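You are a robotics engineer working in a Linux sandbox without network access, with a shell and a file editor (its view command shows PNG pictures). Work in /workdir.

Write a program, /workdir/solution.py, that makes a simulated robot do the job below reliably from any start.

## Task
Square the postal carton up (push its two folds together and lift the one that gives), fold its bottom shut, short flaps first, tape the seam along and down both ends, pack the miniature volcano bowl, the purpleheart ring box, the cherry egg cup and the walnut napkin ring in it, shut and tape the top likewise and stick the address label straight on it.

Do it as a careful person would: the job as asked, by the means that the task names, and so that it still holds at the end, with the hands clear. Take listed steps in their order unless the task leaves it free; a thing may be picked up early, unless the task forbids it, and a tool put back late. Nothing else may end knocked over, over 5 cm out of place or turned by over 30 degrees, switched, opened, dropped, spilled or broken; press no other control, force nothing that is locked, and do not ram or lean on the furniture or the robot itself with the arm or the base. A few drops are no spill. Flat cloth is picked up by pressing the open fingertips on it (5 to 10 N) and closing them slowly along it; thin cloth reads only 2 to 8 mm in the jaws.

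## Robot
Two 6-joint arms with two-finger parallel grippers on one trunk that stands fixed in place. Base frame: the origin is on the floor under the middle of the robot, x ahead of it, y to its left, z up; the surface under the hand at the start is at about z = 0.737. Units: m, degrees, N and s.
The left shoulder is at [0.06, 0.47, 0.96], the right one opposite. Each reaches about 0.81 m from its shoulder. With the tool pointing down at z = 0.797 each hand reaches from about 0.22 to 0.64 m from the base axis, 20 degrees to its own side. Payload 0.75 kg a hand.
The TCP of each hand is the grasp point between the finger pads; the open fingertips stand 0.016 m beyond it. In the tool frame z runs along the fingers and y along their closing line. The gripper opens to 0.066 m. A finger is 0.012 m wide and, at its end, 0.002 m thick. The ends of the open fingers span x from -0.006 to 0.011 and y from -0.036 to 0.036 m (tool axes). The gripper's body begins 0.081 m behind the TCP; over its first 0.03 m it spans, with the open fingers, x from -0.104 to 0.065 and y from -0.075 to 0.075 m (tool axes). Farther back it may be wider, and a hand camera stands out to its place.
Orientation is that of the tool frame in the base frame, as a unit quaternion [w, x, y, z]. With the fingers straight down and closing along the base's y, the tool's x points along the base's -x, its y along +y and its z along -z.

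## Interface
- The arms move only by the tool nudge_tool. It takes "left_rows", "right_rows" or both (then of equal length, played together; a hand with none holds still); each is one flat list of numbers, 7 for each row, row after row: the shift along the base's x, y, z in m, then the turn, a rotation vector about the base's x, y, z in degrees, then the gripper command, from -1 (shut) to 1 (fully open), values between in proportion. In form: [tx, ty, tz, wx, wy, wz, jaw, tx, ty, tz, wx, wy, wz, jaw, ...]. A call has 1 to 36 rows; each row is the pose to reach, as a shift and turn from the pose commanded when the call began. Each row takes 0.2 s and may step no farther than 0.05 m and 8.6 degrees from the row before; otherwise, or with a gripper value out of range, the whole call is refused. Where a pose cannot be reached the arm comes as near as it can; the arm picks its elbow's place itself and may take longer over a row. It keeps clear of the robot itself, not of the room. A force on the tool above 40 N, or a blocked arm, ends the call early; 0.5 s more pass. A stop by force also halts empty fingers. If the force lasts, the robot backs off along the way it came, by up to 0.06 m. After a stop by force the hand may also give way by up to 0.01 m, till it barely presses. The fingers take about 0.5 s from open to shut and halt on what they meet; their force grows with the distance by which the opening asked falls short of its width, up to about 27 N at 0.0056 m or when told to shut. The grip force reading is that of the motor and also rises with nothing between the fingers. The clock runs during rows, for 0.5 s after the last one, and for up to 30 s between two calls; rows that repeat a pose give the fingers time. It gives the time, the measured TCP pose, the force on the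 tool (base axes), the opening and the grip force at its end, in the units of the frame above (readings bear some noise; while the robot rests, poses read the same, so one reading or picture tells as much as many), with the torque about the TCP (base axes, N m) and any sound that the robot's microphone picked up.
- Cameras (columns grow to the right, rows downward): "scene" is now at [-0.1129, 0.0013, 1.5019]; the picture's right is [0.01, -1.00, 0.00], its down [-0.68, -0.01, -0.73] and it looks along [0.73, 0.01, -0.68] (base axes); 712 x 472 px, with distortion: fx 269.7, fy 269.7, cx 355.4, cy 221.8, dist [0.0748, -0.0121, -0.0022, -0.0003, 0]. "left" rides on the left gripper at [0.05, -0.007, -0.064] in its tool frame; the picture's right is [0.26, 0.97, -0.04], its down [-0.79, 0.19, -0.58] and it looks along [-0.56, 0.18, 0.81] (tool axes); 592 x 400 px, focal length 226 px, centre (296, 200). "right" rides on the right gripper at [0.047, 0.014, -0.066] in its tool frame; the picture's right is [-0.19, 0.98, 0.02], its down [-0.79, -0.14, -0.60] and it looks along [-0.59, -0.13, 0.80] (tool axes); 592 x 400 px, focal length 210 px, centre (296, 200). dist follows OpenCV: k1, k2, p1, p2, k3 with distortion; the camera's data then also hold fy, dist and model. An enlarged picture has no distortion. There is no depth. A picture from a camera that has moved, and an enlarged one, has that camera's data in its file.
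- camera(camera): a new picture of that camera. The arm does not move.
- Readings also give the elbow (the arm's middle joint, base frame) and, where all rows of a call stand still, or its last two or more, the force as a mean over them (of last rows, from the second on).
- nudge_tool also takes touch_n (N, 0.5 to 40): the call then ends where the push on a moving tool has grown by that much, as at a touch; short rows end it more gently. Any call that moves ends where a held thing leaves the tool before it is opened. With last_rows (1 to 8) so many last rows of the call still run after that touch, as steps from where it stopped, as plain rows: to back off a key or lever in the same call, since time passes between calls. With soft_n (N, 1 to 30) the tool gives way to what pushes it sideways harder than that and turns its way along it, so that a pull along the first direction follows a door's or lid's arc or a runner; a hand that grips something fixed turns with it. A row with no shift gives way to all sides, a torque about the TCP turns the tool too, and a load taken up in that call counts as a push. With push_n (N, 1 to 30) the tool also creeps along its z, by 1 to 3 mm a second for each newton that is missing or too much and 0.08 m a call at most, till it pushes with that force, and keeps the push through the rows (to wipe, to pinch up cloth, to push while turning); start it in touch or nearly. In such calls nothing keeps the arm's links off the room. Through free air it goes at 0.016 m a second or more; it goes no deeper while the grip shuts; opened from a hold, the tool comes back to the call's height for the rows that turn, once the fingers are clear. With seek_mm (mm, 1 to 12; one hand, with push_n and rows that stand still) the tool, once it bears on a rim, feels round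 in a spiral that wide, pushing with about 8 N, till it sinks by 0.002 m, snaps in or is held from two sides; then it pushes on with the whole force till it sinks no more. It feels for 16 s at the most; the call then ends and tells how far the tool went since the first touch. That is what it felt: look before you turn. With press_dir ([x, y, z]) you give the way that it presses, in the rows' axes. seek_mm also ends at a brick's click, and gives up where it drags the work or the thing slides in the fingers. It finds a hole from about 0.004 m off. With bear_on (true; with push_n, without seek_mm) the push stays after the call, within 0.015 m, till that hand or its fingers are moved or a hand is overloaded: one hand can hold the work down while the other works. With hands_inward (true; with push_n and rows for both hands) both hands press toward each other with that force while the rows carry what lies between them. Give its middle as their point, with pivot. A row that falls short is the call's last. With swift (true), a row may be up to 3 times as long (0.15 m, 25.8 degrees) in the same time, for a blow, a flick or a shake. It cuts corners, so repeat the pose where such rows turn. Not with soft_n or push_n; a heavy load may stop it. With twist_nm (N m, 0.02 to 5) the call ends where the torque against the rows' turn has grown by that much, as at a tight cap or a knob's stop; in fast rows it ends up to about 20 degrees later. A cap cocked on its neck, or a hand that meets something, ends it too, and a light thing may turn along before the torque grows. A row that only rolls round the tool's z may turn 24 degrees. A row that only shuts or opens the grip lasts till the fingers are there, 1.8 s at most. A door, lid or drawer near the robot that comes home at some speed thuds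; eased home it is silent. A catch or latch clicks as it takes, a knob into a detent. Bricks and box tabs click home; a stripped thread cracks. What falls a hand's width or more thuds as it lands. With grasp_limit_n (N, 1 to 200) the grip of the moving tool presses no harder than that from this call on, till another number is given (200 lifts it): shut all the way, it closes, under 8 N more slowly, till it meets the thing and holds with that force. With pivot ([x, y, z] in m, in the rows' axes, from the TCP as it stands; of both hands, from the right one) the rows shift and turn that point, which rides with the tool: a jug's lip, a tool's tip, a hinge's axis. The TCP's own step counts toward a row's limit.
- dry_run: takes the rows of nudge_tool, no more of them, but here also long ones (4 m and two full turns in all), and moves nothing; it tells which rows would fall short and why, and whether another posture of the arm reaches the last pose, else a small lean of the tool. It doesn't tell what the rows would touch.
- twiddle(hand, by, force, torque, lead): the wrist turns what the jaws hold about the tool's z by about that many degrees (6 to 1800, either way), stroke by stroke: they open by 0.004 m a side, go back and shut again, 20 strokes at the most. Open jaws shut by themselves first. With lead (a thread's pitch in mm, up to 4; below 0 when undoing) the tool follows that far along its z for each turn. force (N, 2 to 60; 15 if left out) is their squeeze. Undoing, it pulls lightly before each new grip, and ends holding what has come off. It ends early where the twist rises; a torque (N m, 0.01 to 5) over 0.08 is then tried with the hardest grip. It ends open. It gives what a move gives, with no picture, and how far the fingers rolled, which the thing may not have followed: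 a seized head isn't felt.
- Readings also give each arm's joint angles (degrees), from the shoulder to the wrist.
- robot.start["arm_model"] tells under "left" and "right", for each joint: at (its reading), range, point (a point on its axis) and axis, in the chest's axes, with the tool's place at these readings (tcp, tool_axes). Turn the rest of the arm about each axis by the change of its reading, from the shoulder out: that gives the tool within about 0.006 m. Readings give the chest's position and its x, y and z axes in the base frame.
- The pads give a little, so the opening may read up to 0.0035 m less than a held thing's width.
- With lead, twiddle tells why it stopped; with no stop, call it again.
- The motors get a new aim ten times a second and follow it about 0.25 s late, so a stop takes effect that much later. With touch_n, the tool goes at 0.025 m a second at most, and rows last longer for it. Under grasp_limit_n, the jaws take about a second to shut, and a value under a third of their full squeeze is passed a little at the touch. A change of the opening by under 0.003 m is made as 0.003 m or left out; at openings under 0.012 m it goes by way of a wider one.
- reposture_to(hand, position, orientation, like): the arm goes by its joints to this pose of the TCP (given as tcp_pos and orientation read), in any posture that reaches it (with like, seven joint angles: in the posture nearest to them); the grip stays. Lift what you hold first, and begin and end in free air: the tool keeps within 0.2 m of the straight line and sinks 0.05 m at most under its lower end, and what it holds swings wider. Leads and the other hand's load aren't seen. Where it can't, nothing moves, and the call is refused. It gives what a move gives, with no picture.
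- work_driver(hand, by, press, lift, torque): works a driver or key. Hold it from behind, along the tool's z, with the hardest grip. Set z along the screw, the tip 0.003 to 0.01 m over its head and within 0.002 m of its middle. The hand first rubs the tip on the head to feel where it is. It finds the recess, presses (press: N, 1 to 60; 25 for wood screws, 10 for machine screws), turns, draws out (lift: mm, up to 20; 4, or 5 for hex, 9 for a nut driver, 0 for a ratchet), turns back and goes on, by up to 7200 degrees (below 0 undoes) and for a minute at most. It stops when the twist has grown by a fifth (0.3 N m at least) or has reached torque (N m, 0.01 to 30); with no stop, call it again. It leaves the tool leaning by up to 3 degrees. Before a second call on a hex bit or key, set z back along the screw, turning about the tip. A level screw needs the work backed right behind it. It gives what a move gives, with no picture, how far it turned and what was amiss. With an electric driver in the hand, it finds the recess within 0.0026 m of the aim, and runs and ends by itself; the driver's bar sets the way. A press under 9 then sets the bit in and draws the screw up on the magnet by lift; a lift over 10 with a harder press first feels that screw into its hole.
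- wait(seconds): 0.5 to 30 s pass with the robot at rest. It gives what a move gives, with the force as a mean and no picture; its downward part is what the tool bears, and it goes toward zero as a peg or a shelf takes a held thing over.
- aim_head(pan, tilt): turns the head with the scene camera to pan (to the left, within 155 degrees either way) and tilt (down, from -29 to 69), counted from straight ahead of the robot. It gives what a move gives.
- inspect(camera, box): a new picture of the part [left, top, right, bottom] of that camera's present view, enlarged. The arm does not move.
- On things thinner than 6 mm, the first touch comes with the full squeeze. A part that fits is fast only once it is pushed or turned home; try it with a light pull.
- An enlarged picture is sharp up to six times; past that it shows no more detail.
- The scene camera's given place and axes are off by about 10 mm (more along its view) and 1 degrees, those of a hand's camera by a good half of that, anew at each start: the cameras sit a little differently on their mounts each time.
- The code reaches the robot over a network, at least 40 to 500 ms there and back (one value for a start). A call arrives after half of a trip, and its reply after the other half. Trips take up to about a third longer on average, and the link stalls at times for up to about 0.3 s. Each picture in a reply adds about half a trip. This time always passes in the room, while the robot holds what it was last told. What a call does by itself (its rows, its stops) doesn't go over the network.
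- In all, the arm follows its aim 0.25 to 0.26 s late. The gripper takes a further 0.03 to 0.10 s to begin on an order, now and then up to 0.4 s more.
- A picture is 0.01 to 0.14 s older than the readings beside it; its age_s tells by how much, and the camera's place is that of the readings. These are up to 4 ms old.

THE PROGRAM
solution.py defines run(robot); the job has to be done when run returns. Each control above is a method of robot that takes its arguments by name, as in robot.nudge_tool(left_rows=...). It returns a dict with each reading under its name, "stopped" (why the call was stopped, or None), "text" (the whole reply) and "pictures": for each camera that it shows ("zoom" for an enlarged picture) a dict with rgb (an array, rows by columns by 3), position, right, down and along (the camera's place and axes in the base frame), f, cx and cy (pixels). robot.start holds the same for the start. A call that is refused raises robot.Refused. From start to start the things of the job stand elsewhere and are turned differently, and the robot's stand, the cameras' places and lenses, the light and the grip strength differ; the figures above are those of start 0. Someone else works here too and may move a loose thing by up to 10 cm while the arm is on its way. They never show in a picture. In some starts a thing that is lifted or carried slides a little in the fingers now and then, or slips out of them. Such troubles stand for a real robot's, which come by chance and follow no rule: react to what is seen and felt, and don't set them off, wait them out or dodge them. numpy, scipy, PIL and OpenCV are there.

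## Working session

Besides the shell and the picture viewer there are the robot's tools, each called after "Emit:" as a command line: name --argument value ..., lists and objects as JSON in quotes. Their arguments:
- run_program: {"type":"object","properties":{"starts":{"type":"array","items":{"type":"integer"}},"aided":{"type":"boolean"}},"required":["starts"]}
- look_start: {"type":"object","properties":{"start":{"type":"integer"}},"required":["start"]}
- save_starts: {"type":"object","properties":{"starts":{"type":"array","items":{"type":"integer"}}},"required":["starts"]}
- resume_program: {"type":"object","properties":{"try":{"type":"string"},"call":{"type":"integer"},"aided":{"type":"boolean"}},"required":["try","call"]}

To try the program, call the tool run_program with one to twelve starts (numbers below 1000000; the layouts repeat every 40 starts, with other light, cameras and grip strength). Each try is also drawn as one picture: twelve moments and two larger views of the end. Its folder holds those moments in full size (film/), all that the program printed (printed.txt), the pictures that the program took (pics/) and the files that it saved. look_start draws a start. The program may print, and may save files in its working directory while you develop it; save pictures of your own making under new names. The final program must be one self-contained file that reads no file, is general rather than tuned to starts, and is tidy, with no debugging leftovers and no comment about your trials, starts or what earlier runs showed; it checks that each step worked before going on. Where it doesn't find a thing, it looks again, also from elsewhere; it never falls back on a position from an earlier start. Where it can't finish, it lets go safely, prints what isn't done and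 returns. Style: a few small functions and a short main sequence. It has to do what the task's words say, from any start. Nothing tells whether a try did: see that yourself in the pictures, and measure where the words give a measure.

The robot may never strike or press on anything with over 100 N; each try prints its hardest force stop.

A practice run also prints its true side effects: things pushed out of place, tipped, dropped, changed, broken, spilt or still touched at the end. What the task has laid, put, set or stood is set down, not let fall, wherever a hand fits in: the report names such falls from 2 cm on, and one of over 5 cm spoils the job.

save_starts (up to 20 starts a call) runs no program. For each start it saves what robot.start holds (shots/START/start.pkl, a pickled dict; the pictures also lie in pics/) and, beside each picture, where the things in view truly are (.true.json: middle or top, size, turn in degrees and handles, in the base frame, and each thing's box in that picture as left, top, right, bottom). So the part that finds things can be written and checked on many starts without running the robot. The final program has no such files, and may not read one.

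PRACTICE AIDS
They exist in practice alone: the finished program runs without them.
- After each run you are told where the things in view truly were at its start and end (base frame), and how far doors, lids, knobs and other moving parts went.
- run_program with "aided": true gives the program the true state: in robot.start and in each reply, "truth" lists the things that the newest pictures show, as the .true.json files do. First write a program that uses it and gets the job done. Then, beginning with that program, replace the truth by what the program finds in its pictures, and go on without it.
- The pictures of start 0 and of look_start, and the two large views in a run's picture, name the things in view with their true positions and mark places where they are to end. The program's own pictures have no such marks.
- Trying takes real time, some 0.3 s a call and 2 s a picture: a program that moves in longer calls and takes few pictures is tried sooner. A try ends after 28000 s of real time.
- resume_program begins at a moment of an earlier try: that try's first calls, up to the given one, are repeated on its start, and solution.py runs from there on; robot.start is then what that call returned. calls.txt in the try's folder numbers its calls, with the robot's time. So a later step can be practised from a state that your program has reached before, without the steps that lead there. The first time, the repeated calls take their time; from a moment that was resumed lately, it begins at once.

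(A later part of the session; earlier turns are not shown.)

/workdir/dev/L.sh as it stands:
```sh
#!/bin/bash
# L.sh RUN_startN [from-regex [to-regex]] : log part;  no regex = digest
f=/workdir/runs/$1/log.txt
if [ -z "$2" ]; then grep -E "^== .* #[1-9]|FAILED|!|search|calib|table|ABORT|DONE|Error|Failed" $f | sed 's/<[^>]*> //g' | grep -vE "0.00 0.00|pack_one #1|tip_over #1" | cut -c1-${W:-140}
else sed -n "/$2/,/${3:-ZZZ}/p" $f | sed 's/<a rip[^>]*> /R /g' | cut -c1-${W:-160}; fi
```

Emit:
run_program --starts '[11,23,41,21,26,22,29,56,55,3,47,50]' --aided true

```text
start 11: the program ran to its end; ended at 649 s after 352 calls; force stops 1, the hardest at 41 N; side effects: pk carton right is still touched; picture: runs/096_start11/film.png
truly, at the start (base frame, m): miniature volcano bowl middle [0.407, 0.194, 0.75], turned -32.0 degrees; postal carton inside top [0.457, -0.085, 0.818], turned -111.0 degrees; purpleheart ring box middle [0.321, -0.002, 0.759], turned 169.0 degrees; cherry egg cup middle [0.407, 0.093, 0.759], turned -57.0 degrees; walnut napkin ring middle [0.47, 0.09, 0.755], turned -8.0 degrees; address label middle [0.586, 0.148, 0.815], turned -89.0 degrees; postal carton back bottom flap middle [0.363, -0.21, 0.751], turned to 0.0 degrees (shut 90.0, open 0.0); postal carton back wall middle [0.446, -0.241, 0.751], turned to 178.0 degrees (shut 90.0, open 0.0); postal carton front bottom flap middle [0.416, -0.07, 0.742], turned to 0.0 degrees (shut 90.0, open 0.0); postal carton left bottom flap middle [0.43, -0.043, 0.748], turned to 0.0 degrees (shut 90.0, open 0.0); jaw screw middle [0.384, 0.27, 0.774], turned -166.0 degrees; postal carton left wall middle [0.509, -0.073, 0.748], turned to 2.0 degrees (shut 90.0, open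 0.0); postal carton back top flap middle [0.529, -0.272, 0.751], turned to 0.0 degrees (shut 90.0, open 0.0); postal carton front top flap middle [0.582, -0.132, 0.742], turned to 0.0 degrees (shut 90.0, open 0.0); postal carton left top flap middle [0.589, -0.102, 0.748], turned to 0.0 degrees (shut 90.0, open 0.0); screw rack middle [0.473, 0.292, 0.758], turned -76.0 degrees
truly, at the end (base frame, m): postal carton middle [0.399, -0.606, 0.968], turned -73.0 degrees; miniature volcano bowl middle [0.407, 0.194, 0.75], turned -32.0 degrees; purpleheart ring box middle [0.302, 0.251, 0.759], turned -92.0 degrees; cherry egg cup middle [0.309, 0.177, 0.759], turned -58.0 degrees; walnut napkin ring middle [0.47, 0.09, 0.755], turned -8.0 degrees; address label middle [0.586, 0.148, 0.815], turned -89.0 degrees; postal carton right wall middle [0.404, -0.553, 1.106], turned to 72.3 degrees (shut 90.0, open 0.0); postal carton back wall middle [0.401, -0.467, 1.034], turned to 107.7 degrees (shut 90.0, open 0.0); postal carton right top flap middle [0.489, -0.552, 1.102], turned to -0.0 degrees (shut 90.0, open 0.0); postal carton right bottom flap middle [0.32, -0.553, 1.11], turned to -0.0 degrees (shut 90.0, open 0.0); postal carton back top flap middle [0.49, -0.467, 1.03], turned to 0.0 degrees (shut 90.0, open 0.0); postal carton back bottom flap middle [0.312, -0.468, 1.037], turned to 0.0 degrees (shut 90.0, open 0.0); postal carton front top flap middle [0.487, -0.605, 0.964], turned to 1.4 degrees (shut 90.0, open 0.0); postal carton front bottom flap middle [0.31, -0.606, 0.972], turned to 0.5 degrees (shut 90.0, open 0.0); postal carton left wall middle [0.395, -0.521, 0.895], turned to 72.3 degrees (shut 90.0, open 0.0); postal carton left bottom flap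 middle [0.31, -0.522, 0.899], turned to 0.7 degrees (shut 90.0, open 0.0)
truly, parts that move: postal carton back bottom flap turns from 90 (shut) to 0 (open) degrees: 0 at the start, 0 to 0 on the way, 0 at the end; postal carton back wall turns from 90 (shut) to 0 (open) degrees: 178 at the start, 45 to 178 on the way, 107.7 at the end; postal carton front bottom flap turns from 90 (shut) to 0 (open) degrees: 0 at the start, 0 to 0.6 on the way, 0.5 at the end; postal carton left bottom flap turns from 90 (shut) to 0 (open) degrees: 0 at the start, 0 to 0.7 on the way, 0.7 at the end; postal carton left wall turns from 90 (shut) to 0 (open) degrees: 2 at the start, 2 to 135 on the way, 72.3 at the end; postal carton back top flap turns from 90 (shut) to 0 (open) degrees: 0 at the start, 0 to 0 on the way, 0 at the end; postal carton front top flap turns from 90 (shut) to 0 (open) degrees: 0 at the start, 0 to 1.4 on the way, 1.4 at the end; postal carton left top flap turns from 90 (shut) to 0 (open) degrees: 0 at the start, 0 to 0 on the way, 0 at the end

start 23: the program ran to its end; ended at 390 s after 225 calls; force stops 0; side effects: none; picture: runs/096_start23/film.png
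truly, at the start (base frame, m): postal carton middle [0.464, -0.086, 0.748], turned -92.0 degrees; miniature volcano bowl middle [0.308, 0.203, 0.757], turned 6.0 degrees; postal carton inside top [0.42, -0.085, 0.825], turned -92.0 degrees; purpleheart ring box middle [0.367, 0.11, 0.767], turned -79.0 degrees; cherry egg cup middle [0.395, 0.184, 0.767], turned 90.0 degrees; walnut napkin ring middle [0.436, 0.104, 0.762], turned -62.0 degrees; address label middle [0.56, 0.132, 0.821], turned -82.0 degrees; jaw screw middle [0.415, 0.323, 0.78], turned 167.0 degrees; jaw screw middle [0.37, 0.333, 0.78], turned 167.0 degrees; red hex key middle [0.557, 0.29, 0.803], turned -103.0 degrees; jaw screw middle [0.459, 0.313, 0.78], turned 167.0 degrees; postal carton front bottom flap middle [0.376, -0.083, 0.748], turned to 0.0 degrees (shut 90.0, open 0.0); postal carton left bottom flap middle [0.381, -0.053, 0.754], turned to 0.0 degrees (shut 90.0, open 0.0); postal carton back bottom flap middle [0.37, -0.233, 0.757], turned to 0.0 degrees (shut 90.0, open 0.0); jaw screw middle [0.504, 0.302, 0.78], turned 167.0 degrees; screw rack middle [0.459, 0.313, 0.765], turned -103.0 degrees
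truly, at the end (base frame, m): postal carton middle [0.385, -0.146, 0.748], turned -89.0 degrees; miniature volcano bowl middle [0.308, 0.203, 0.757], turned 6.0 degrees; purpleheart ring box middle [0.313, 0.133, 0.767], turned -58.0 degrees; cherry egg cup middle [0.439, 0.232, 0.767], turned 89.0 degrees; walnut napkin ring middle [0.436, 0.104, 0.762], turned -62.0 degrees; address label middle [0.56, 0.132, 0.821], turned -82.0 degrees; jaw screw middle [0.37, 0.333, 0.78], turned 167.0 degrees; dovetail jaw middle [0.396, 0.516, 0.76], turned -32.0 degrees; jaw screw middle [0.415, 0.323, 0.78], turned 167.0 degrees; jaw screw middle [0.459, 0.313, 0.78], turned 167.0 degrees; dovetail jaw middle [0.356, 0.635, 0.76], turned 125.0 degrees; screw rack middle [0.459, 0.313, 0.765], turned -103.0 degrees; postal carton right wall middle [0.386, -0.25, 0.825], turned to 92.2 degrees (shut 90.0, open 0.0); jaw screw middle [0.504, 0.302, 0.78], turned 167.0 degrees; red hex key middle [0.557, 0.29, 0.803], turned -103.0 degrees; dovetail jaw middle [0.484, 0.588, 0.76], turned 119.0 degrees
truly, parts that move: postal carton front bottom flap turns from 90 (shut) to 0 (open) degrees: 0 at the start, 0 to 0.2 on the way, 0.1 at the end; postal carton left bottom flap turns from 90 (shut) to 0 (open) degrees: 0 at the start, 0 to 0.4 on the way, 0.4 at the end; postal carton back bottom flap turns from 90 (shut) to 0 (open) degrees: 0 at the start, 0 to 0 on the way, 0 at the end; postal carton left wall turns from 90 (shut) to 0 (open) degrees: 2 at the start, 2 to 135 on the way, 92.2 at the end; postal carton left top flap turns from 90 (shut) to 0 (open) degrees: 0 at the start, 0 to 0 on the way, 0 at the end; postal carton front top flap turns from 90 (shut)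 to 0 (open) degrees: 0 at the start, 0 to 0.5 on the way, 0.5 at the end; postal carton back wall turns from 90 (shut) to 0 (open) degrees: 178 at the start, 45 to 178 on the way, 87.8 at the end; postal carton back top flap turns from 90 (shut) to 0 (open) degrees: 0 at the start, 0 to 0 on the way, 0 at the end

start 41: the program ran to its end; ended at 438 s after 248 calls; force stops 0; side effects: none; picture: runs/096_start41/film.png
truly, at the start (base frame, m): postal carton middle [0.474, -0.066, 0.744], turned -71.0 degrees; miniature volcano bowl middle [0.3, 0.241, 0.752], turned -43.0 degrees; postal carton inside top [0.432, -0.081, 0.821], turned -71.0 degrees; purpleheart ring box middle [0.323, 0.156, 0.764], turned -64.0 degrees; cherry egg cup middle [0.391, 0.23, 0.762], turned -84.0 degrees; walnut napkin ring middle [0.425, 0.111, 0.758], turned -93.0 degrees; address label middle [0.563, 0.174, 0.818], turned -98.0 degrees; red hex key middle [0.541, 0.32, 0.799], turned -100.0 degrees; jaw screw middle [0.397, 0.346, 0.776], turned 170.0 degrees; jaw screw middle [0.443, 0.338, 0.776], turned 170.0 degrees; jaw screw middle [0.352, 0.354, 0.776], turned 170.0 degrees; jaw screw middle [0.488, 0.329, 0.776], turned 170.0 degrees; screw rack middle [0.443, 0.338, 0.761], turned -100.0 degrees; label feeder middle [0.589, 0.171, 0.78], turned -98.0 degrees; postal carton left bottom flap middle [0.384, -0.066, 0.751], turned to 0.0 degrees (shut 90.0, open 0.0); postal carton front bottom flap middle [0.39, -0.096, 0.744], turned to 0.0 degrees (shut 90.0, open 0.0)
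truly, at the end (base frame, m): postal carton middle [0.365, -0.05, 0.744], turned -82.0 degrees; miniature volcano bowl middle [0.3, 0.241, 0.752], turned -43.0 degrees; purpleheart ring box middle [0.445, 0.184, 0.764], turned -125.0 degrees; cherry egg cup middle [0.391, 0.23, 0.762], turned -84.0 degrees; walnut napkin ring middle [0.347, 0.284, 0.758], turned -53.0 degrees; address label middle [0.563, 0.174, 0.818], turned -98.0 degrees; jaw screw middle [0.352, 0.354, 0.776], turned 170.0 degrees; jaw screw middle [0.397, 0.346, 0.776], turned 170.0 degrees; jaw screw middle [0.443, 0.338, 0.776], turned 170.0 degrees; dovetail jaw middle [0.319, 0.596, 0.756], turned 93.0 degrees; dovetail jaw middle [0.415, 0.542, 0.756], turned 11.0 degrees; screw rack middle [0.443, 0.338, 0.761], turned -100.0 degrees; red hex key middle [0.541, 0.32, 0.799], turned -100.0 degrees; jaw screw middle [0.488, 0.329, 0.776], turned 170.0 degrees; red tape gun middle [0.505, -0.379, 0.771], turned -14.0 degrees; dovetail jaw middle [0.443, 0.669, 0.756], turned 93.0 degrees
truly, parts that move: postal carton left bottom flap turns from 90 (shut) to 0 (open) degrees: 0 at the start, 0 to 0.5 on the way, 0.5 at the end; postal carton front bottom flap turns from 90 (shut) to 0 (open) degrees: 0 at the start, 0 to 0.7 on the way, 0.5 at the end; postal carton left wall turns from 90 (shut) to 0 (open) degrees: 2 at the start, 2 to 135 on the way, 92.2 at the end; postal carton left top flap turns from 90 (shut) to 0 (open) degrees: 0 at the start, 0 to 0 on the way, 0 at the end; postal carton front top flap turns from 90 (shut) to 0 (open) degrees: 0 at the start, 0 to 0.1 on the way, 0.1 at the end; postal carton back wall turns from 90 (shut) to 0 (open) degrees: 178 at the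 start, 45 to 178 on the way, 87.8 at the end; postal carton back bottom flap turns from 90 (shut) to 0 (open) degrees: 0 at the start, 0 to 0 on the way, 0 at the end; postal carton back top flap turns from 90 (shut) to 0 (open) degrees: 0 at the start, 0 to 0 on the way, 0 at the end

start 21: the program ran to its end; ended at 1002 s after 419 calls; force stops 1, the hardest at 41 N; side effects: none; picture: runs/096_start21/film.png
truly, at the start (base frame, m): miniature volcano bowl middle [0.426, 0.099, 0.757], turned -28.0 degrees; postal carton inside top [0.433, -0.088, 0.824], turned -108.0 degrees; purpleheart ring box middle [0.46, 0.173, 0.765], turned 175.0 degrees; cherry egg cup middle [0.355, 0.101, 0.766], turned 122.0 degrees; walnut napkin ring middle [0.495, 0.107, 0.762], turned -97.0 degrees; address label middle [0.614, 0.147, 0.821], turned -106.0 degrees; jaw screw middle [0.414, 0.252, 0.78], turned -152.0 degrees; jaw screw middle [0.454, 0.273, 0.78], turned -152.0 degrees; postal carton left bottom flap middle [0.405, -0.047, 0.754], turned to 0.0 degrees (shut 90.0, open 0.0); postal carton front bottom flap middle [0.391, -0.074, 0.748], turned to 0.0 degrees (shut 90.0, open 0.0); jaw screw middle [0.495, 0.294, 0.78], turned -152.0 degrees; postal carton back bottom flap middle [0.345, -0.216, 0.757], turned to 0.0 degrees (shut 90.0, open 0.0); screw rack middle [0.495, 0.294, 0.764], turned -62.0 degrees; postal carton left wall middle [0.485, -0.073, 0.754], turned to 2.0 degrees (shut 90.0, open 0.0); jaw screw middle [0.536, 0.316, 0.78], turned -152.0 degrees; postal carton back wall middle [0.429, -0.244, 0.757], turned to 178.0 degrees (shut 90.0, open 0.0)
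truly, at the end (base frame, m): postal carton middle [0.397, -0.105, 0.748], turned -105.0 degrees; miniature volcano bowl middle [0.507, 0.112, 0.757], turned -111.0 degrees; postal carton inside top [0.354, -0.093, 0.824], turned -105.0 degrees; purpleheart ring box middle [0.466, 0.178, 0.765], turned 176.0 degrees; cherry egg cup middle [0.32, 0.184, 0.766], turned 122.0 degrees; walnut napkin ring middle [0.317, 0.12, 0.762], turned -157.0 degrees; address label middle [0.614, 0.147, 0.821], turned -106.0 degrees; dovetail jaw middle [0.41, 0.517, 0.759], turned 5.0 degrees; dovetail jaw middle [0.331, 0.588, 0.759], turned 99.0 degrees; jaw screw middle [0.414, 0.252, 0.78], turned -152.0 degrees; jaw screw middle [0.454, 0.273, 0.78], turned -152.0 degrees; jaw screw middle [0.495, 0.294, 0.78], turned -152.0 degrees; red hex key middle [0.584, 0.341, 0.803], turned -62.0 degrees; dovetail jaw middle [0.45, 0.64, 0.759], turned 102.0 degrees; red tape gun middle [0.472, -0.449, 0.775], turned -14.0 degrees; screw rack middle [0.495, 0.294, 0.764], turned -62.0 degrees
truly, parts that move: postal carton left bottom flap turns from 90 (shut) to 0 (open) degrees: 0 at the start, 0 to 2.4 on the way, 0.1 at the end; postal carton front bottom flap turns from 90 (shut) to 0 (open) degrees: 0 at the start, 0 to 0.2 on the way, 0.2 at the end; postal carton back bottom flap turns from 90 (shut) to 0 (open) degrees: 0 at the start, 0 to 0.1 on the way, 0.1 at the end; postal carton left wall turns from 90 (shut) to 0 (open) degrees: 2 at the start, 2 to 68.4 on the way, 16.8 at the end; postal carton back wall turns from 90 (shut) to 0 (open) degrees: 178 at the start, 111.6 to 178 on the way, 163.2 at the end; postal carton left top flap turns from 90 (shut) to 0 (open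) degrees: 0 at the start, 0 to 0 on the way, 0 at the end; postal carton front top flap turns from 90 (shut) to 0 (open) degrees: 0 at the start, 0 to 0.2 on the way, 0.2 at the end; postal carton back top flap turns from 90 (shut) to 0 (open) degrees: 0 at the start, 0 to 0.1 on the way, 0.1 at the end

start 26: the program ran to its end; ended at 739 s after 397 calls; force stops 0; side effects: none; picture: runs/096_start26/film.png
truly, at the start (base frame, m): postal carton middle [0.372, -0.2, 0.743], turned -97.0 degrees; miniature volcano bowl middle [0.455, -0.019, 0.752], turned 62.0 degrees; postal carton inside top [0.328, -0.194, 0.82], turned -97.0 degrees; purpleheart ring box middle [0.402, 0.1, 0.762], turned -109.0 degrees; cherry egg cup middle [0.306, 0.032, 0.762], turned -10.0 degrees; walnut napkin ring middle [0.34, 0.105, 0.757], turned -75.0 degrees; address label middle [0.58, 0.0, 0.816], turned -122.0 degrees; postal carton left wall middle [0.376, -0.17, 0.749], turned to 2.0 degrees (shut 90.0, open 0.0); postal carton left top flap middle [0.46, -0.181, 0.749], turned to 0.0 degrees (shut 90.0, open 0.0); postal carton front top flap middle [0.46, -0.211, 0.743], turned to 0.0 degrees (shut 90.0, open 0.0); jaw screw middle [0.409, 0.218, 0.775], turned 155.0 degrees; postal carton back wall middle [0.353, -0.348, 0.752], turned to 178.0 degrees (shut 90.0, open 0.0); postal carton back top flap middle [0.441, -0.36, 0.752], turned to 0.0 degrees (shut 90.0, open 0.0); postal carton left bottom flap middle [0.292, -0.159, 0.749], turned to 0.0 degrees (shut 90.0, open 0.0); postal carton front bottom flap middle [0.284, -0.188, 0.743], turned to 0.0 degrees (shut 90.0, open 0.0); red hex key middle [0.583, 0.137, 0.798], turned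 -115.0 degrees
truly, at the end (base frame, m): postal carton middle [0.36, -0.169, 0.743], turned -92.0 degrees; miniature volcano bowl middle [0.428, 0.031, 0.752], turned 64.0 degrees; postal carton inside top [0.316, -0.168, 0.82], turned -92.0 degrees; purpleheart ring box middle [0.402, 0.1, 0.762], turned -109.0 degrees; cherry egg cup middle [0.293, 0.174, 0.762], turned -10.0 degrees; walnut napkin ring middle [0.29, 0.098, 0.757], turned -116.0 degrees; address label middle [0.58, 0.0, 0.816], turned -122.0 degrees; dovetail jaw middle [0.367, 0.469, 0.755], turned 22.0 degrees; dovetail jaw middle [0.358, 0.35, 0.755], turned -10.0 degrees; postal carton back top flap middle [0.445, -0.315, 0.79], turned to 0.0 degrees (shut 90.0, open 0.0); postal carton back wall middle [0.356, -0.313, 0.79], turned to 163.4 degrees (shut 90.0, open 0.0); jaw screw middle [0.409, 0.218, 0.775], turned 155.0 degrees; dovetail jaw middle [0.492, 0.559, 0.755], turned 140.0 degrees; red tape gun middle [0.464, -0.54, 0.77], turned 32.0 degrees; postal carton back bottom flap middle [0.267, -0.31, 0.79], turned to 0.0 degrees (shut 90.0, open 0.0); dovetail jaw middle [0.553, 0.515, 0.755], turned 72.0 degrees
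truly, parts that move: postal carton left wall turns from 90 (shut) to 0 (open) degrees: 2 at the start, 2 to 66.2 on the way, 16.6 at the end; postal carton left top flap turns from 90 (shut) to 0 (open) degrees: 0 at the start, 0 to 0 on the way, 0 at the end; postal carton front top flap turns from 90 (shut) to 0 (open) degrees: 0 at the start, 0 to 0.4 on the way, 0.4 at the end; postal carton back wall turns from 90 (shut) to 0 (open) degrees: 178 at the start, 113.8 to 178 on the way, 163.4 at the end; postal carton back top flap turns from 90 (shut) to 0 (open) degrees: 0 at the start, 0 to 0 on the way, 0 at the end; postal carton left bottom flap turns from 90 (shut) to 0 (open) degrees: 0 at the start, 0 to 0.2 on the way, 0.2 at the end; postal carton front bottom flap turns from 90 (shut) to 0 (open) degrees: 0 at the start, 0 to 0.4 on the way, 0.4 at the end; postal carton back bottom flap turns from 90 (shut) to 0 (open) degrees: 0 at the start, 0 to 0 on the way, 0 at the end

start 22: the program ran to its end; ended at 684 s after 377 calls; force stops 0; side effects: none; picture: runs/096_start22/film.png
truly, at the start (base frame, m): postal carton middle [0.429, -0.083, 0.741], turned -89.0 degrees; miniature volcano bowl middle [0.277, 0.134, 0.75], turned 83.0 degrees; postal carton inside top [0.384, -0.084, 0.818], turned -89.0 degrees; purpleheart ring box middle [0.455, 0.044, 0.76], turned -100.0 degrees; cherry egg cup middle [0.456, 0.194, 0.758], turned 30.0 degrees; walnut napkin ring middle [0.323, 0.064, 0.755], turned -55.0 degrees; address label middle [0.544, 0.12, 0.814], turned -89.0 degrees; postal carton left bottom flap middle [0.343, -0.055, 0.747], turned to 0.0 degrees (shut 90.0, open 0.0); postal carton front bottom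 flap middle [0.34, -0.085, 0.741], turned to 0.0 degrees (shut 90.0, open 0.0); postal carton left wall middle [0.428, -0.053, 0.747], turned to 2.0 degrees (shut 90.0, open 0.0); postal carton back bottom flap middle [0.344, -0.235, 0.75], turned to 0.0 degrees (shut 90.0, open 0.0); jaw screw middle [0.372, 0.305, 0.773], turned -179.0 degrees; jaw screw middle [0.418, 0.305, 0.773], turned -179.0 degrees; postal carton back wall middle [0.433, -0.233, 0.75], turned to 178.0 degrees (shut 90.0, open 0.0); jaw screw middle [0.464, 0.306, 0.773], turned -179.0 degrees; red hex key middle [0.564, 0.308, 0.796], turned -89.0 degrees
truly, at the end (base frame, m): postal carton middle [0.437, -0.057, 0.741], turned -90.0 degrees; miniature volcano bowl middle [0.278, 0.203, 0.75], turned 59.0 degrees; postal carton inside top [0.393, -0.057, 0.818], turned -90.0 degrees; purpleheart ring box middle [0.38, 0.183, 0.76], turned -98.0 degrees; cherry egg cup middle [0.456, 0.194, 0.758], turned 30.0 degrees; walnut napkin ring middle [0.279, 0.286, 0.755], turned -56.0 degrees; address label middle [0.544, 0.12, 0.814], turned -89.0 degrees; dovetail jaw middle [0.32, 0.463, 0.753], turned 50.0 degrees; jaw screw middle [0.372, 0.305, 0.773], turned -179.0 degrees; jaw screw middle [0.418, 0.305, 0.773], turned -179.0 degrees; jaw screw middle [0.464, 0.306, 0.773], turned -179.0 degrees; dovetail jaw middle [0.303, 0.654, 0.753], turned 34.0 degrees; dovetail jaw middle [0.451, 0.591, 0.753], turned 139.0 degrees; red hex key middle [0.564, 0.308, 0.796], turned -89.0 degrees; screw rack middle [0.464, 0.306, 0.758], turned -89.0 degrees; jaw screw middle [0.51, 0.307, 0.773], turned -179.0 degrees
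truly, parts that move: postal carton left bottom flap turns from 90 (shut) to 0 (open) degrees: 0 at the start, 0 to 1.2 on the way, 0.3 at the end; postal carton front bottom flap turns from 90 (shut) to 0 (open) degrees: 0 at the start, -0.5 to 0.2 on the way, 0.1 at the end; postal carton left wall turns from 90 (shut) to 0 (open) degrees: 2 at the start, 2 to 15 on the way, 2 at the end; postal carton back bottom flap turns from 90 (shut) to 0 (open) degrees: 0 at the start, 0 to 0.6 on the way, 0.4 at the end; postal carton back wall turns from 90 (shut) to 0 (open) degrees: 178 at the start, 165 to 178 on the way, 178 at the end; postal carton left top flap turns from 90 (shut) to 0 (open) degrees: 0 at the start, -0.5 to 0.1 on the way, -0.5 at the end; postal carton front top flap turns from 90 (shut) to 0 (open) degrees: 0 at the start, 0 to 0.5 on the way, 0.5 at the end; postal carton back top flap turns from 90 (shut) to 0 (open) degrees: 0 at the start, 0 to 0.4 on the way, 0.4 at the end

start 29: the program ran to its end; ended at 776 s after 416 calls; force stops 1, the hardest at 41 N; side effects: none; picture: runs/096_start29/film.png
truly, at the start (base frame, m): postal carton middle [0.378, -0.197, 0.737], turned -66.0 degrees; miniature volcano bowl middle [0.305, 0.05, 0.745], turned 159.0 degrees; postal carton inside top [0.337, -0.215, 0.814], turned -66.0 degrees; purpleheart ring box middle [0.302, -0.039, 0.756], turned 15.0 degrees; cherry egg cup middle [0.426, 0.004, 0.757], turned 81.0 degrees; walnut napkin ring middle [0.446, 0.082, 0.752], turned -117.0 degrees; address label middle [0.554, 0.014, 0.81], turned -98.0 degrees; jaw screw middle [0.374, 0.173, 0.769], turned -172.0 degrees; jaw screw middle [0.42, 0.18, 0.769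], turned -172.0 degrees; postal carton back wall middle [0.438, -0.334, 0.746], turned to 178.0 degrees (shut 90.0, open 0.0); postal carton back bottom flap middle [0.356, -0.37, 0.746], turned to 0.0 degrees (shut 90.0, open 0.0); screw rack middle [0.465, 0.187, 0.754], turned -82.0 degrees; red hex key middle [0.564, 0.201, 0.792], turned -82.0 degrees; postal carton back top flap middle [0.519, -0.299, 0.746], turned to 0.0 degrees (shut 90.0, open 0.0); postal carton left top flap middle [0.444, -0.135, 0.744], turned to 0.0 degrees (shut 90.0, open 0.0); label feeder middle [0.58, 0.011, 0.773], turned -98.0 degrees
truly, at the end (base frame, m): postal carton middle [0.357, -0.021, 0.757], turned -88.0 degrees; miniature volcano bowl middle [0.291, 0.129, 0.745], turned -121.0 degrees; postal carton inside top [0.313, -0.037, 0.832], turned -88.0 degrees; purpleheart ring box middle [0.507, 0.133, 0.756], turned -6.0 degrees; cherry egg cup middle [0.381, 0.114, 0.757], turned 99.0 degrees; walnut napkin ring middle [0.446, 0.082, 0.752], turned -117.0 degrees; address label middle [0.554, 0.014, 0.81], turned -98.0 degrees; dovetail jaw middle [0.383, 0.531, 0.749], turned 133.0 degrees; dovetail jaw middle [0.391, 0.357, 0.749], turned 24.0 degrees; dovetail jaw middle [0.482, 0.441, 0.749], turned 113.0 degrees; red tape gun middle [0.481, -0.546, 0.764], turned 49.0 degrees; jaw screw middle [0.374, 0.173, 0.769], turned -172.0 degrees; jaw screw middle [0.42, 0.18, 0.769], turned -172.0 degrees; red hex key middle [0.564, 0.201, 0.792], turned -82.0 degrees; dovetail jaw middle [0.601, 0.426, 0.749], turned 102.0 degrees; screw rack middle [0.465, 0.187, 0.754], turned -82.0 degrees
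truly, parts that move: postal carton back wall turns from 90 (shut) to 0 (open) degrees: 178 at the start, 83.9 to 178 on the way, 168 at the end; postal carton back bottom flap turns from 90 (shut) to 0 (open) degrees: 0 at the start, -6 to 0 on the way, -1.3 at the end; postal carton back top flap turns from 90 (shut) to 0 (open) degrees: 0 at the start, 0 to 0 on the way, 0 at the end; postal carton left top flap turns from 90 (shut) to 0 (open) degrees: 0 at the start, 0 to 0.2 on the way, 0.1 at the end; postal carton front top flap turns from 90 (shut) to 0 (open) degrees: 0 at the start, 0 to 0.2 on the way, 0.2 at the end; postal carton left wall turns from 90 (shut) to 0 (open) degrees: 2 at the start, 2 to 96.1 on the way, 12 at the end; postal carton left bottom flap turns from 90 (shut) to 0 (open) degrees: 0 at the start, 0 to 0.1 on the way, 0.1 at the end; postal carton front bottom flap turns from 90 (shut) to 0 (open) degrees: 0 at the start, 0 to 0.1 on the way, 0.1 at the end

start 56: the program ran to its end; ended at 707 s after 367 calls; force stops 1, the hardest at 42 N; side effects: none; picture: runs/096_start56/film.png
truly, at the start (base frame, m): postal carton middle [0.426, -0.13, 0.75], turned -89.0 degrees; miniature volcano bowl middle [0.274, 0.127, 0.758], turned 46.0 degrees; postal carton inside top [0.382, -0.131, 0.827], turned -89.0 degrees; purpleheart ring box middle [0.451, 0.139, 0.769], turned -168.0 degrees; cherry egg cup middle [0.277, 0.029, 0.768], turned 65.0 degrees; walnut napkin ring middle [0.365, 0.15, 0.764], turned -89.0 degrees; address label middle [0.542, 0.073, 0.823], turned -89.0 degrees; postal carton left bottom flap middle [0.341, -0.101, 0.756], turned to 0.0 degrees (shut 90.0, open 0.0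); postal carton front bottom flap middle [0.338, -0.132, 0.75], turned to 0.0 degrees (shut 90.0, open 0.0); postal carton back bottom flap middle [0.341, -0.281, 0.759], turned to 0.0 degrees (shut 90.0, open 0.0); postal carton left wall middle [0.426, -0.099, 0.756], turned to 2.0 degrees (shut 90.0, open 0.0); jaw screw middle [0.334, 0.248, 0.782], turned -173.0 degrees; postal carton back wall middle [0.43, -0.279, 0.759], turned to 178.0 degrees (shut 90.0, open 0.0); jaw screw middle [0.38, 0.253, 0.782], turned -173.0 degrees; postal carton left top flap middle [0.511, -0.097, 0.756], turned to 0.0 degrees (shut 90.0, open 0.0); postal carton front top flap middle [0.515, -0.127, 0.75], turned to 0.0 degrees (shut 90.0, open 0.0)
truly, at the end (base frame, m): postal carton middle [0.364, -0.124, 0.75], turned -90.0 degrees; miniature volcano bowl middle [0.274, 0.127, 0.758], turned 46.0 degrees; postal carton inside top [0.319, -0.124, 0.827], turned -90.0 degrees; purpleheart ring box middle [0.451, 0.139, 0.769], turned -168.0 degrees; cherry egg cup middle [0.432, 0.083, 0.768], turned 63.0 degrees; walnut napkin ring middle [0.365, 0.15, 0.764], turned -89.0 degrees; address label middle [0.542, 0.073, 0.823], turned -89.0 degrees; dovetail jaw middle [0.274, 0.479, 0.762], turned -11.0 degrees; dovetail jaw middle [0.327, 0.593, 0.762], turned 92.0 degrees; jaw screw middle [0.334, 0.248, 0.782], turned -173.0 degrees; jaw screw middle [0.38, 0.253, 0.782], turned -173.0 degrees; dovetail jaw middle [0.423, 0.579, 0.762], turned 117.0 degrees; red hex key middle [0.525, 0.27, 0.805], turned -83.0 degrees; screw rack middle [0.425, 0.258, 0.767], turned -83.0 degrees; red tape gun middle [0.449, -0.471, 0.777], turned 40.0 degrees; postal carton back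 wall middle [0.364, -0.268, 0.795], turned to 164.2 degrees (shut 90.0, open 0.0)
truly, parts that move: postal carton left bottom flap turns from 90 (shut) to 0 (open) degrees: 0 at the start, 0 to 2.6 on the way, 0.2 at the end; postal carton front bottom flap turns from 90 (shut) to 0 (open) degrees: 0 at the start, 0 to 0.2 on the way, 0.2 at the end; postal carton back bottom flap turns from 90 (shut) to 0 (open) degrees: 0 at the start, 0 to 0 on the way, 0 at the end; postal carton left wall turns from 90 (shut) to 0 (open) degrees: 2 at the start, 2 to 71.3 on the way, 15.8 at the end; postal carton back wall turns from 90 (shut) to 0 (open) degrees: 178 at the start, 108.7 to 178 on the way, 164.2 at the end; postal carton left top flap turns from 90 (shut) to 0 (open) degrees: 0 at the start, 0 to 0 on the way, 0 at the end; postal carton front top flap turns from 90 (shut) to 0 (open) degrees: 0 at the start, 0 to 0.2 on the way, 0.1 at the end; postal carton back top flap turns from 90 (shut) to 0 (open) degrees: 0 at the start, 0 to 0 on the way, 0 at the end

start 55: the program ran to its end; ended at 808 s after 451 calls; force stops 0; side effects: none; picture: runs/096_start55/film.png
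truly, at the start (base frame, m): postal carton middle [0.386, -0.164, 0.743], turned 5.0 degrees; miniature volcano bowl middle [0.399, 0.034, 0.752], turned 169.0 degrees; postal carton inside top [0.39, -0.208, 0.82], turned 5.0 degrees; purpleheart ring box middle [0.372, 0.152, 0.762], turned 170.0 degrees; cherry egg cup middle [0.311, 0.004, 0.762], turned 22.0 degrees; walnut napkin ring middle [0.308, 0.147, 0.757], turned 29.0 degrees; address label middle [0.5, 0.074, 0.817], turned -90.0 degrees; red hex key middle [0.516, 0.214, 0.798], turned -117.0 degrees; jaw screw middle [0.385, 0.279, 0.775], turned 153.0 degrees; jaw screw middle [0.426, 0.258, 0.775], turned 153.0 degrees; jaw screw middle [0.344, 0.299, 0.775], turned 153.0 degrees; jaw screw middle [0.467, 0.238, 0.775], turned 153.0 degrees; screw rack middle [0.426, 0.258, 0.76], turned -117.0 degrees; label feeder middle [0.526, 0.074, 0.779], turned -90.0 degrees; postal carton left bottom flap middle [0.363, -0.251, 0.75], turned to 0.0 degrees (shut 90.0, open 0.0); postal carton left wall middle [0.356, -0.166, 0.75], turned to 2.0 degrees (shut 90.0, open 0.0)
truly, at the end (base frame, m): postal carton middle [0.349, -0.063, 0.743], turned -74.0 degrees; miniature volcano bowl middle [0.447, 0.169, 0.752], turned -107.0 degrees; postal carton inside top [0.306, -0.076, 0.82], turned -74.0 degrees; purpleheart ring box middle [0.372, 0.152, 0.762], turned 170.0 degrees; cherry egg cup middle [0.363, 0.22, 0.762], turned 84.0 degrees; walnut napkin ring middle [0.29, 0.214, 0.757], turned 30.0 degrees; address label middle [0.5, 0.075, 0.822], turned -90.0 degrees; jaw screw middle [0.344, 0.299, 0.775], turned 153.0 degrees; dovetail jaw middle [0.385, 0.523, 0.755], turned -42.0 degrees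; jaw screw middle [0.385, 0.279, 0.775], turned 153.0 degrees; jaw screw middle [0.426, 0.258, 0.775], turned 153.0 degrees; dovetail jaw middle [0.384, 0.654, 0.755], turned 84.0 degrees; screw rack middle [0.426, 0.258, 0.76], turned -117.0 degrees; red tape gun middle [0.452, -0.391, 0.77], turned -16.0 degrees; red hex key middle [0.517, 0.216, 0.799], turned -117.0 degrees; jaw screw middle [0.467, 0.238, 0.775], turned 153.0 degrees
truly, parts that move: postal carton left bottom flap turns from 90 (shut) to 0 (open) degrees: 0 at the start, 0 to 0.7 on the way, 0.2 at the end; postal carton left wall turns from 90 (shut) to 0 (open) degrees: 2 at the start, 2 to 66.3 on the way, 15.5 at the end; postal carton left top flap turns from 90 (shut) to 0 (open) degrees: 0 at the start, 0 to 0.4 on the way, 0 at the end; postal carton front top flap turns from 90 (shut) to 0 (open) degrees: 0 at the start, 0 to 0.6 on the way, 0.3 at the end; postal carton back top flap turns from 90 (shut) to 0 (open) degrees: 0 at the start, 0 to 0 on the way, 0 at the end; postal carton back wall turns from 90 (shut) to 0 (open) degrees: 178 at the start, 113.7 to 178 on the way, 164.5 at the end; postal carton front bottom flap turns from 90 (shut) to 0 (open) degrees: 0 at the start, 0 to 0.3 on the way, 0.3 at the end; postal carton back bottom flap turns from 90 (shut) to 0 (open) degrees: 0 at the start, 0 to 0 on the way, 0 at the end

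start 3: the program ran to its end; ended at 549 s after 347 calls; force stops 4, the hardest at 66 N; side effects: none; picture: runs/096_start3/film.png
truly, at the start (base frame, m): postal carton middle [0.425, -0.178, 0.744], turned -74.0 degrees; miniature volcano bowl middle [0.326, 0.137, 0.753], turned 116.0 degrees; postal carton inside top [0.382, -0.191, 0.821], turned -74.0 degrees; purpleheart ring box middle [0.481, 0.022, 0.762], turned -69.0 degrees; cherry egg cup middle [0.405, 0.125, 0.762], turned -72.0 degrees; walnut napkin ring middle [0.384, -0.013, 0.758], turned -74.0 degrees; address label middle [0.57, 0.014, 0.817], turned -90.0 degrees; postal carton back wall middle [0.467, -0.322, 0.753], turned to 178.0 degrees (shut 90.0, open 0.0); postal carton back bottom flap middle [0.382, -0.347, 0.753], turned to 0.0 degrees (shut 90.0, open 0.0); postal carton front bottom flap middle [0.339, -0.203, 0.744], turned to 0.0 degrees (shut 90.0, open 0.0); postal carton left wall middle [0.416, -0.149, 0.75], turned to 2.0 degrees (shut 90.0, open 0.0); postal carton left bottom flap middle [0.335, -0.173, 0.75], turned to 0.0 degrees (shut 90.0, open 0.0); jaw screw middle [0.365, 0.219, 0.776], turned 173.0 degrees; postal carton back top flap middle [0.552, -0.297, 0.753], turned to 0.0 degrees (shut 90.0, open 0.0); jaw screw middle [0.41, 0.213, 0.776], turned 173.0 degrees; postal carton front top flap middle [0.51, -0.153, 0.744], turned to 0.0 degrees (shut 90.0, open 0.0)
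truly, at the end (base frame, m): postal carton middle [0.425, -0.409, 0.837], turned 117.0 degrees; miniature volcano bowl middle [0.326, 0.137, 0.753], turned 116.0 degrees; purpleheart ring box middle [0.459, 0.077, 0.762], turned -68.0 degrees; cherry egg cup middle [0.405, 0.125, 0.762], turned -72.0 degrees; walnut napkin ring middle [0.514, 0.132, 0.758], turned -32.0 degrees; address label middle [0.57, 0.014, 0.817], turned -90.0 degrees; postal carton right wall middle [0.366, -0.292, 0.927], turned to 58.7 degrees (shut 90.0, open 0.0); postal carton right bottom flap middle [0.29, -0.33, 0.927], turned to 0.1 degrees (shut 90.0, open 0.0); postal carton right top flap middle [0.442, -0.254, 0.927], turned to 0.1 degrees (shut 90.0, open 0.0); dovetail jaw middle [0.357, 0.405, 0.756], turned 26.0 degrees; dovetail jaw middle [0.352, 0.503, 0.756], turned 111.0 degrees; postal carton front bottom flap middle [0.346, -0.448, 0.836], turned to 0.6 degrees (shut 90.0, open 0.0); postal carton front top flap middle [0.504, -0.369, 0.836], turned to 0.7 degrees (shut 90.0, open 0.0); postal carton back wall middle [0.356, -0.272, 0.835], turned to 121.3 degrees (shut 90.0, open 0.0); postal carton back bottom flap middle [0.277, -0.312, 0.835], turned to 0.0 degrees (shut 90.0, open 0.0); jaw screw middle [0.365, 0.219, 0.776], turned 173.0 degrees
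truly, parts that move: postal carton back wall turns from 90 (shut) to 0 (open) degrees: 178 at the start, 45 to 178 on the way, 121.3 at the end; postal carton back bottom flap turns from 90 (shut) to 0 (open) degrees: 0 at the start, 0 to 0 on the way, 0 at the end; postal carton front bottom flap turns from 90 (shut) to 0 (open) degrees: 0 at the start, 0 to 0.6 on the way, 0.6 at the end; postal carton left wall turns from 90 (shut) to 0 (open) degrees: 2 at the start, 2 to 135 on the way, 58.7 at the end; postal carton left bottom flap turns from 90 (shut) to 0 (open) degrees: 0 at the start, 0 to 0.9 on the way, 0.8 at the end; postal carton back top flap turns from 90 (shut) to 0 (open) degrees: 0 at the start, -0.7 to 0 on the way, -0.7 at the end; postal carton front top flap turns from 90 (shut) to 0 (open) degrees: 0 at the start, 0 to 0.8 on the way, 0.7 at the end; postal carton left top flap turns from 90 (shut) to 0 (open) degrees: 0 at the start, 0 to 1.1 on the way, 1.1 at the end

start 47: the program ran to its end; ended at 756 s after 363 calls; force stops 1, the hardest at 40 N; side effects: none; picture: runs/096_start47/film.png
truly, at the start (base frame, m): postal carton middle [0.473, -0.124, 0.737], turned -75.0 degrees; miniature volcano bowl middle [0.461, 0.034, 0.746], turned -83.0 degrees; postal carton inside top [0.43, -0.135, 0.814], turned -75.0 degrees; purpleheart ring box middle [0.295, 0.096, 0.756], turned -143.0 degrees; cherry egg cup middle [0.355, 0.146, 0.755], turned -115.0 degrees; walnut napkin ring middle [0.392, 0.043, 0.751], turned 124.0 degrees; address label middle [0.576, 0.11, 0.81], turned -76.0 degrees; jaw screw middle [0.359, 0.238, 0.769], turned -163.0 degrees; jaw screw middle [0.403, 0.252, 0.769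], turned -163.0 degrees; jaw screw middle [0.446, 0.266, 0.769], turned -163.0 degrees; screw rack middle [0.446, 0.266, 0.754], turned -73.0 degrees; jaw screw middle [0.49, 0.279, 0.769], turned -163.0 degrees; red hex key middle [0.542, 0.296, 0.792], turned -73.0 degrees; postal carton left bottom flap middle [0.383, -0.116, 0.743], turned to 0.0 degrees (shut 90.0, open 0.0); postal carton front bottom flap middle [0.387, -0.146, 0.737], turned to 0.0 degrees (shut 90.0, open 0.0); postal carton left wall middle [0.466, -0.094, 0.743], turned to 2.0 degrees (shut 90.0, open 0.0)
truly, at the end (base frame, m): postal carton middle [0.373, -0.138, 0.737], turned -90.0 degrees; miniature volcano bowl middle [0.461, 0.035, 0.746], turned -83.0 degrees; postal carton inside top [0.328, -0.138, 0.814], turned -90.0 degrees; purpleheart ring box middle [0.29, 0.102, 0.756], turned -138.0 degrees; cherry egg cup middle [0.355, 0.146, 0.755], turned -115.0 degrees; walnut napkin ring middle [0.282, 0.171, 0.751], turned 129.0 degrees; address label middle [0.576, 0.11, 0.81], turned -76.0 degrees; dovetail jaw middle [0.33, 0.486, 0.749], turned 9.0 degrees; dovetail jaw middle [0.393, 0.541, 0.749], turned 160.0 degrees; dovetail jaw middle [0.298, 0.597, 0.749], turned 62.0 degrees; jaw screw middle [0.359, 0.238, 0.769], turned -163.0 degrees; jaw screw middle [0.403, 0.252, 0.769], turned -163.0 degrees; red hex key middle [0.542, 0.296, 0.792], turned -73.0 degrees; screw rack middle [0.446, 0.266, 0.754], turned -73.0 degrees; dovetail jaw middle [0.461, 0.627, 0.749], turned 57.0 degrees; postal carton back wall middle [0.373, -0.281, 0.787], turned to 162.0 degrees (shut 90.0, open 0.0)
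truly, parts that move: postal carton left bottom flap turns from 90 (shut) to 0 (open) degrees: 0 at the start, 0 to 1.9 on the way, 0.2 at the end; postal carton front bottom flap turns from 90 (shut) to 0 (open) degrees: 0 at the start, 0 to 0.2 on the way, 0.2 at the end; postal carton left wall turns from 90 (shut) to 0 (open) degrees: 2 at the start, 2 to 67.4 on the way, 18 at the end; postal carton left top flap turns from 90 (shut) to 0 (open) degrees: 0 at the start, 0 to 0 on the way, 0 at the end; postal carton front top flap turns from 90 (shut) to 0 (open) degrees: 0 at the start, 0 to 0.1 on the way, 0.1 at the end; postal carton back wall turns from 90 (shut) to 0 (open) degrees: 178 at the start, 112.6 to 178 on the way, 162 at the end; postal carton back bottom flap turns from 90 (shut) to 0 (open) degrees: 0 at the start, 0 to 0 on the way, 0 at the end; postal carton back top flap turns from 90 (shut) to 0 (open) degrees: 0 at the start, 0 to 0 on the way, 0 at the end

start 50: the program ran to its end; ended at 650 s after 328 calls; force stops 1, the hardest at 40 N; side effects: pk carton right is still touched; picture: runs/096_start50/film.png
truly, at the start (base frame, m): postal carton middle [0.42, -0.167, 0.749], turned -79.0 degrees; miniature volcano bowl middle [0.344, 0.145, 0.757], turned -107.0 degrees; postal carton inside top [0.376, -0.176, 0.825], turned -79.0 degrees; purpleheart ring box middle [0.396, 0.031, 0.768], turned -119.0 degrees; cherry egg cup middle [0.475, 0.034, 0.768], turned 121.0 degrees; walnut napkin ring middle [0.454, 0.161, 0.763], turned 3.0 degrees; address label middle [0.601, 0.083, 0.822], turned -102.0 degrees; postal carton left bottom flap middle [0.331, -0.154, 0.755], turned to 0.0 degrees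 (shut 90.0, open 0.0); postal carton front bottom flap middle [0.333, -0.184, 0.749], turned to 0.0 degrees (shut 90.0, open 0.0); jaw screw middle [0.432, 0.285, 0.781], turned 159.0 degrees; postal carton back bottom flap middle [0.361, -0.331, 0.758], turned to 0.0 degrees (shut 90.0, open 0.0); postal carton left wall middle [0.414, -0.138, 0.755], turned to 2.0 degrees (shut 90.0, open 0.0); postal carton back wall middle [0.449, -0.314, 0.758], turned to 178.0 degrees (shut 90.0, open 0.0); red hex key middle [0.611, 0.215, 0.804], turned -111.0 degrees; screw rack middle [0.518, 0.252, 0.765], turned -111.0 degrees; postal carton left top flap middle [0.498, -0.122, 0.755], turned to 0.0 degrees (shut 90.0, open 0.0)
truly, at the end (base frame, m): postal carton middle [0.389, -0.597, 0.963], turned -74.0 degrees; miniature volcano bowl middle [0.344, 0.145, 0.757], turned -107.0 degrees; purpleheart ring box middle [0.405, 0.085, 0.768], turned -124.0 degrees; cherry egg cup middle [0.349, 0.229, 0.768], turned 121.0 degrees; walnut napkin ring middle [0.454, 0.161, 0.763], turned 3.0 degrees; address label middle [0.601, 0.083, 0.822], turned -102.0 degrees; postal carton right wall middle [0.393, -0.544, 1.103], turned to 71.5 degrees (shut 90.0, open 0.0); postal carton back wall middle [0.388, -0.459, 1.031], turned to 108.5 degrees (shut 90.0, open 0.0); postal carton right bottom flap middle [0.308, -0.546, 1.106], turned to -0.1 degrees (shut 90.0, open 0.0); postal carton right top flap middle [0.478, -0.542, 1.099], turned to -0.0 degrees (shut 90.0, open 0.0); postal carton back bottom flap middle [0.299, -0.462, 1.034], turned to 0.1 degrees (shut 90.0, open 0.0); postal carton back top flap middle [0.477, -0.457, 1.028], turned to 0.1 degrees (shut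 90.0, open 0.0); postal carton front bottom flap middle [0.3, -0.599, 0.967], turned to 0.8 degrees (shut 90.0, open 0.0); postal carton front top flap middle [0.478, -0.594, 0.96], turned to 1.2 degrees (shut 90.0, open 0.0); postal carton left wall middle [0.384, -0.513, 0.892], turned to 71.5 degrees (shut 90.0, open 0.0); postal carton left bottom flap middle [0.299, -0.515, 0.895], turned to 1.2 degrees (shut 90.0, open 0.0)
truly, parts that move: postal carton left bottom flap turns from 90 (shut) to 0 (open) degrees: 0 at the start, 0 to 2.7 on the way, 1.2 at the end; postal carton front bottom flap turns from 90 (shut) to 0 (open) degrees: 0 at the start, 0 to 0.9 on the way, 0.8 at the end; postal carton back bottom flap turns from 90 (shut) to 0 (open) degrees: 0 at the start, 0 to 0.1 on the way, 0.1 at the end; postal carton left wall turns from 90 (shut) to 0 (open) degrees: 2 at the start, 2 to 134.9 on the way, 71.5 at the end; postal carton back wall turns from 90 (shut) to 0 (open) degrees: 178 at the start, 45.1 to 178 on the way, 108.5 at the end; postal carton left top flap turns from 90 (shut) to 0 (open) degrees: 0 at the start, 0 to 0.1 on the way, 0.1 at the end; postal carton back top flap turns from 90 (shut) to 0 (open) degrees: 0 at the start, 0 to 0.1 on the way, 0.1 at the end; postal carton front top flap turns from 90 (shut) to 0 (open) degrees: 0 at the start, 0 to 1.3 on the way, 1.2 at the end
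```

```bash
cd /workdir; for s in 22 55 68; do echo "#### $s"; dev/L.sh 092_start$s | head -50; done
```

```text
#### 22
calib 50 0.81 2.1 | -10 14 1 4 8 -4 | 5 2 0 -1 -9 -9 6 0 -2 -2 | 8 -1 -0 9 -27 -10 -20 1 -0 1
table edge 230 -1
table e -0.7
  search volcano bowl 0.41 0.59
  search ring box 0.45 0.68
  211 FAILED the carton did not open @1065: 427 -74 741 yaw -89 tilt 0 a 2  | l 5 -3 4 F 4 -5 -0 g 66 | r -0 0 -2 F 2 1 1 g 43
== 0 square_up #1 call 219 t 391 cpu 38
  ! 243 stopped in row 19 (right hand): the force on the tool passed its limit at 40 N (the readings are from after the stop)
  245 FAILED a move was cut short @1065: 431 -89 749 yaw -97 tilt 6 a 135 bf4 | l 2 -1 -3 F 0 -1 1 g 66 | r 0 -1 2 F -6 -7 1 g 39
  search carton 0.28 0.42
  search carton 0.24 0.41
  search carton 0.32 0.47
  search volcano bowl 0.05 0.58
  436 FAILED the volcano bowl was moved @915: 415 -38 792 yaw -6 tilt 90 a -1 tb-26
  search volcano bowl 0.14 0.62
  search ring box 0.16 0.75
  search napkin ring 0.57 0.80
  search napkin ring 0.27 0.78
  search egg cup 0.52 0.80
  search egg cup 0.22 0.80
  ! 636 stopped in row 12 (right hand): the held thing left the tool
  638 FAILED a thing slipped from the hand @1421: 441 -5 792 yaw -17 tilt 90 a 89 bb90 bf90 bl90 tb86 tf77 tl89 tr90 | l -1 -5 2 F -1 1 3 g 
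  !! resync left -8 -18 35
== 13 tape #1 call 650 t 1323 cpu 132
  !! centre box 18 42 -17 0
  search tape gun 0.05 0.70
  668 FAILED the tape gun was not found @1419: 432 -49 792 yaw -20 tilt 90 a -1 
== 13 tape #2 call 678 t 1374 cpu 143
  search tape gun 0.05 0.70
  687 FAILED the tape gun was not found @1419: 432 -49 792 yaw -20 tilt 90 a -1 
== 13 tape #3 call 697 t 1402 cpu 150
  search tape gun 0.05 0.70
  706 FAILED the tape gun was not found @1419: 432 -49 792 yaw -20 tilt 90 a -1 
== 13 tape #4 call 716 t 1430 cpu 159
ABORT                             ~~~~~^^^^^^^^^^^^^^^^^^
    if g.attempt >= MAXTRY and step is tape: raise RuntimeError('maxtry')
RuntimeError: maxtry
#### 55
calib 54 0.57 1.7 | -1 4 3 -8 -7 4 | -2 -2 0 3 13 1 -6 1 1 -1 | 2 -4 0 2 -4 7 -14 -1 -3 0
table edge 230 2
table e 3.3
  search volcano bowl 0.33 0.52
  !! tight swing left 9
  !! tight swing left 6
  !! limit 224 left -1 sing 13 63 37 0 125 171 32 -176 n_code:88/square_up:1065/push_folds:1006
  ! 224 left hand out of reach, approached as far as the arm can: row 9 (row 9: the arm would meet the robot's body; short by 0.008 m and 
  ! refused 225 reposture_to it found no way there; nothing moved
  227 FAILED a move was cut short @1065: 332 -61 746 yaw -67 tilt 1 a 60  | l -0 -0 -0 F -6 11 14 g 64 | r 0 -1 -0 F 3 2 -0 g 43
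== 0 square_up #1 call 235 t 365 cpu 43
  search carton 0.30 0.43
  ! 299 stopped in row 27 (right hand): the held thing left the tool
  search carton 0.22 0.44
== 3 fold_long_flaps #1 call 319 t 553 cpu 66
  !! centre box -19 -50 -16 0
== 3 fold_long_flaps #2 call 338 t 612 cpu 70
  !! centre box -12 -48 -16 0
== 3 fold_long_flaps #3 call 357 t 663 cpu 75
  !! centre box -13 -48 -17 0
== 3 fold_long_flaps #4 call 376 t 714 cpu 78
  !! centre box -11 -48 -16 0
== 3 fold_long_flaps #5 call 395 t 765 cpu 83
  !! centre box -12 -47 -17 0
ABORT Traceback (most recent call last):
    raise Failed(reason)
<run_path>.Failed: it did not work
#### 68
calib 50 0.64 1.4 | 2 13 -3 -21 7 4 | 6 -2 -0 0 -6 -12 -14 -3 1 -1 | -10 -5 0 5 17 17 7 2 -3 1
table edge 233 2
table e 2.5
  search carton 0.31 0.47
  search egg cup 0.20 0.75
  search volcano bowl 0.11 0.58
  search napkin ring 0.25 0.76
  !! tight swing left 5
  search ring box 0.19 0.73
  ! 484 stopped in row 4 (left hand): the force on the tool passed its limit at 65 N (the readings are from after the stop)
  486 FAILED a move was cut short @915: 431 -40 793 yaw -21 tilt 90 a 87 bf90 br90 tf-15 | l -1 1 -0 F -4 2 1 g 66
  search ring box 0.26 0.72
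== 10 pack_one #2 call 517 t 1021 cpu 91
  search ring box 0.29 0.72
DONE
```

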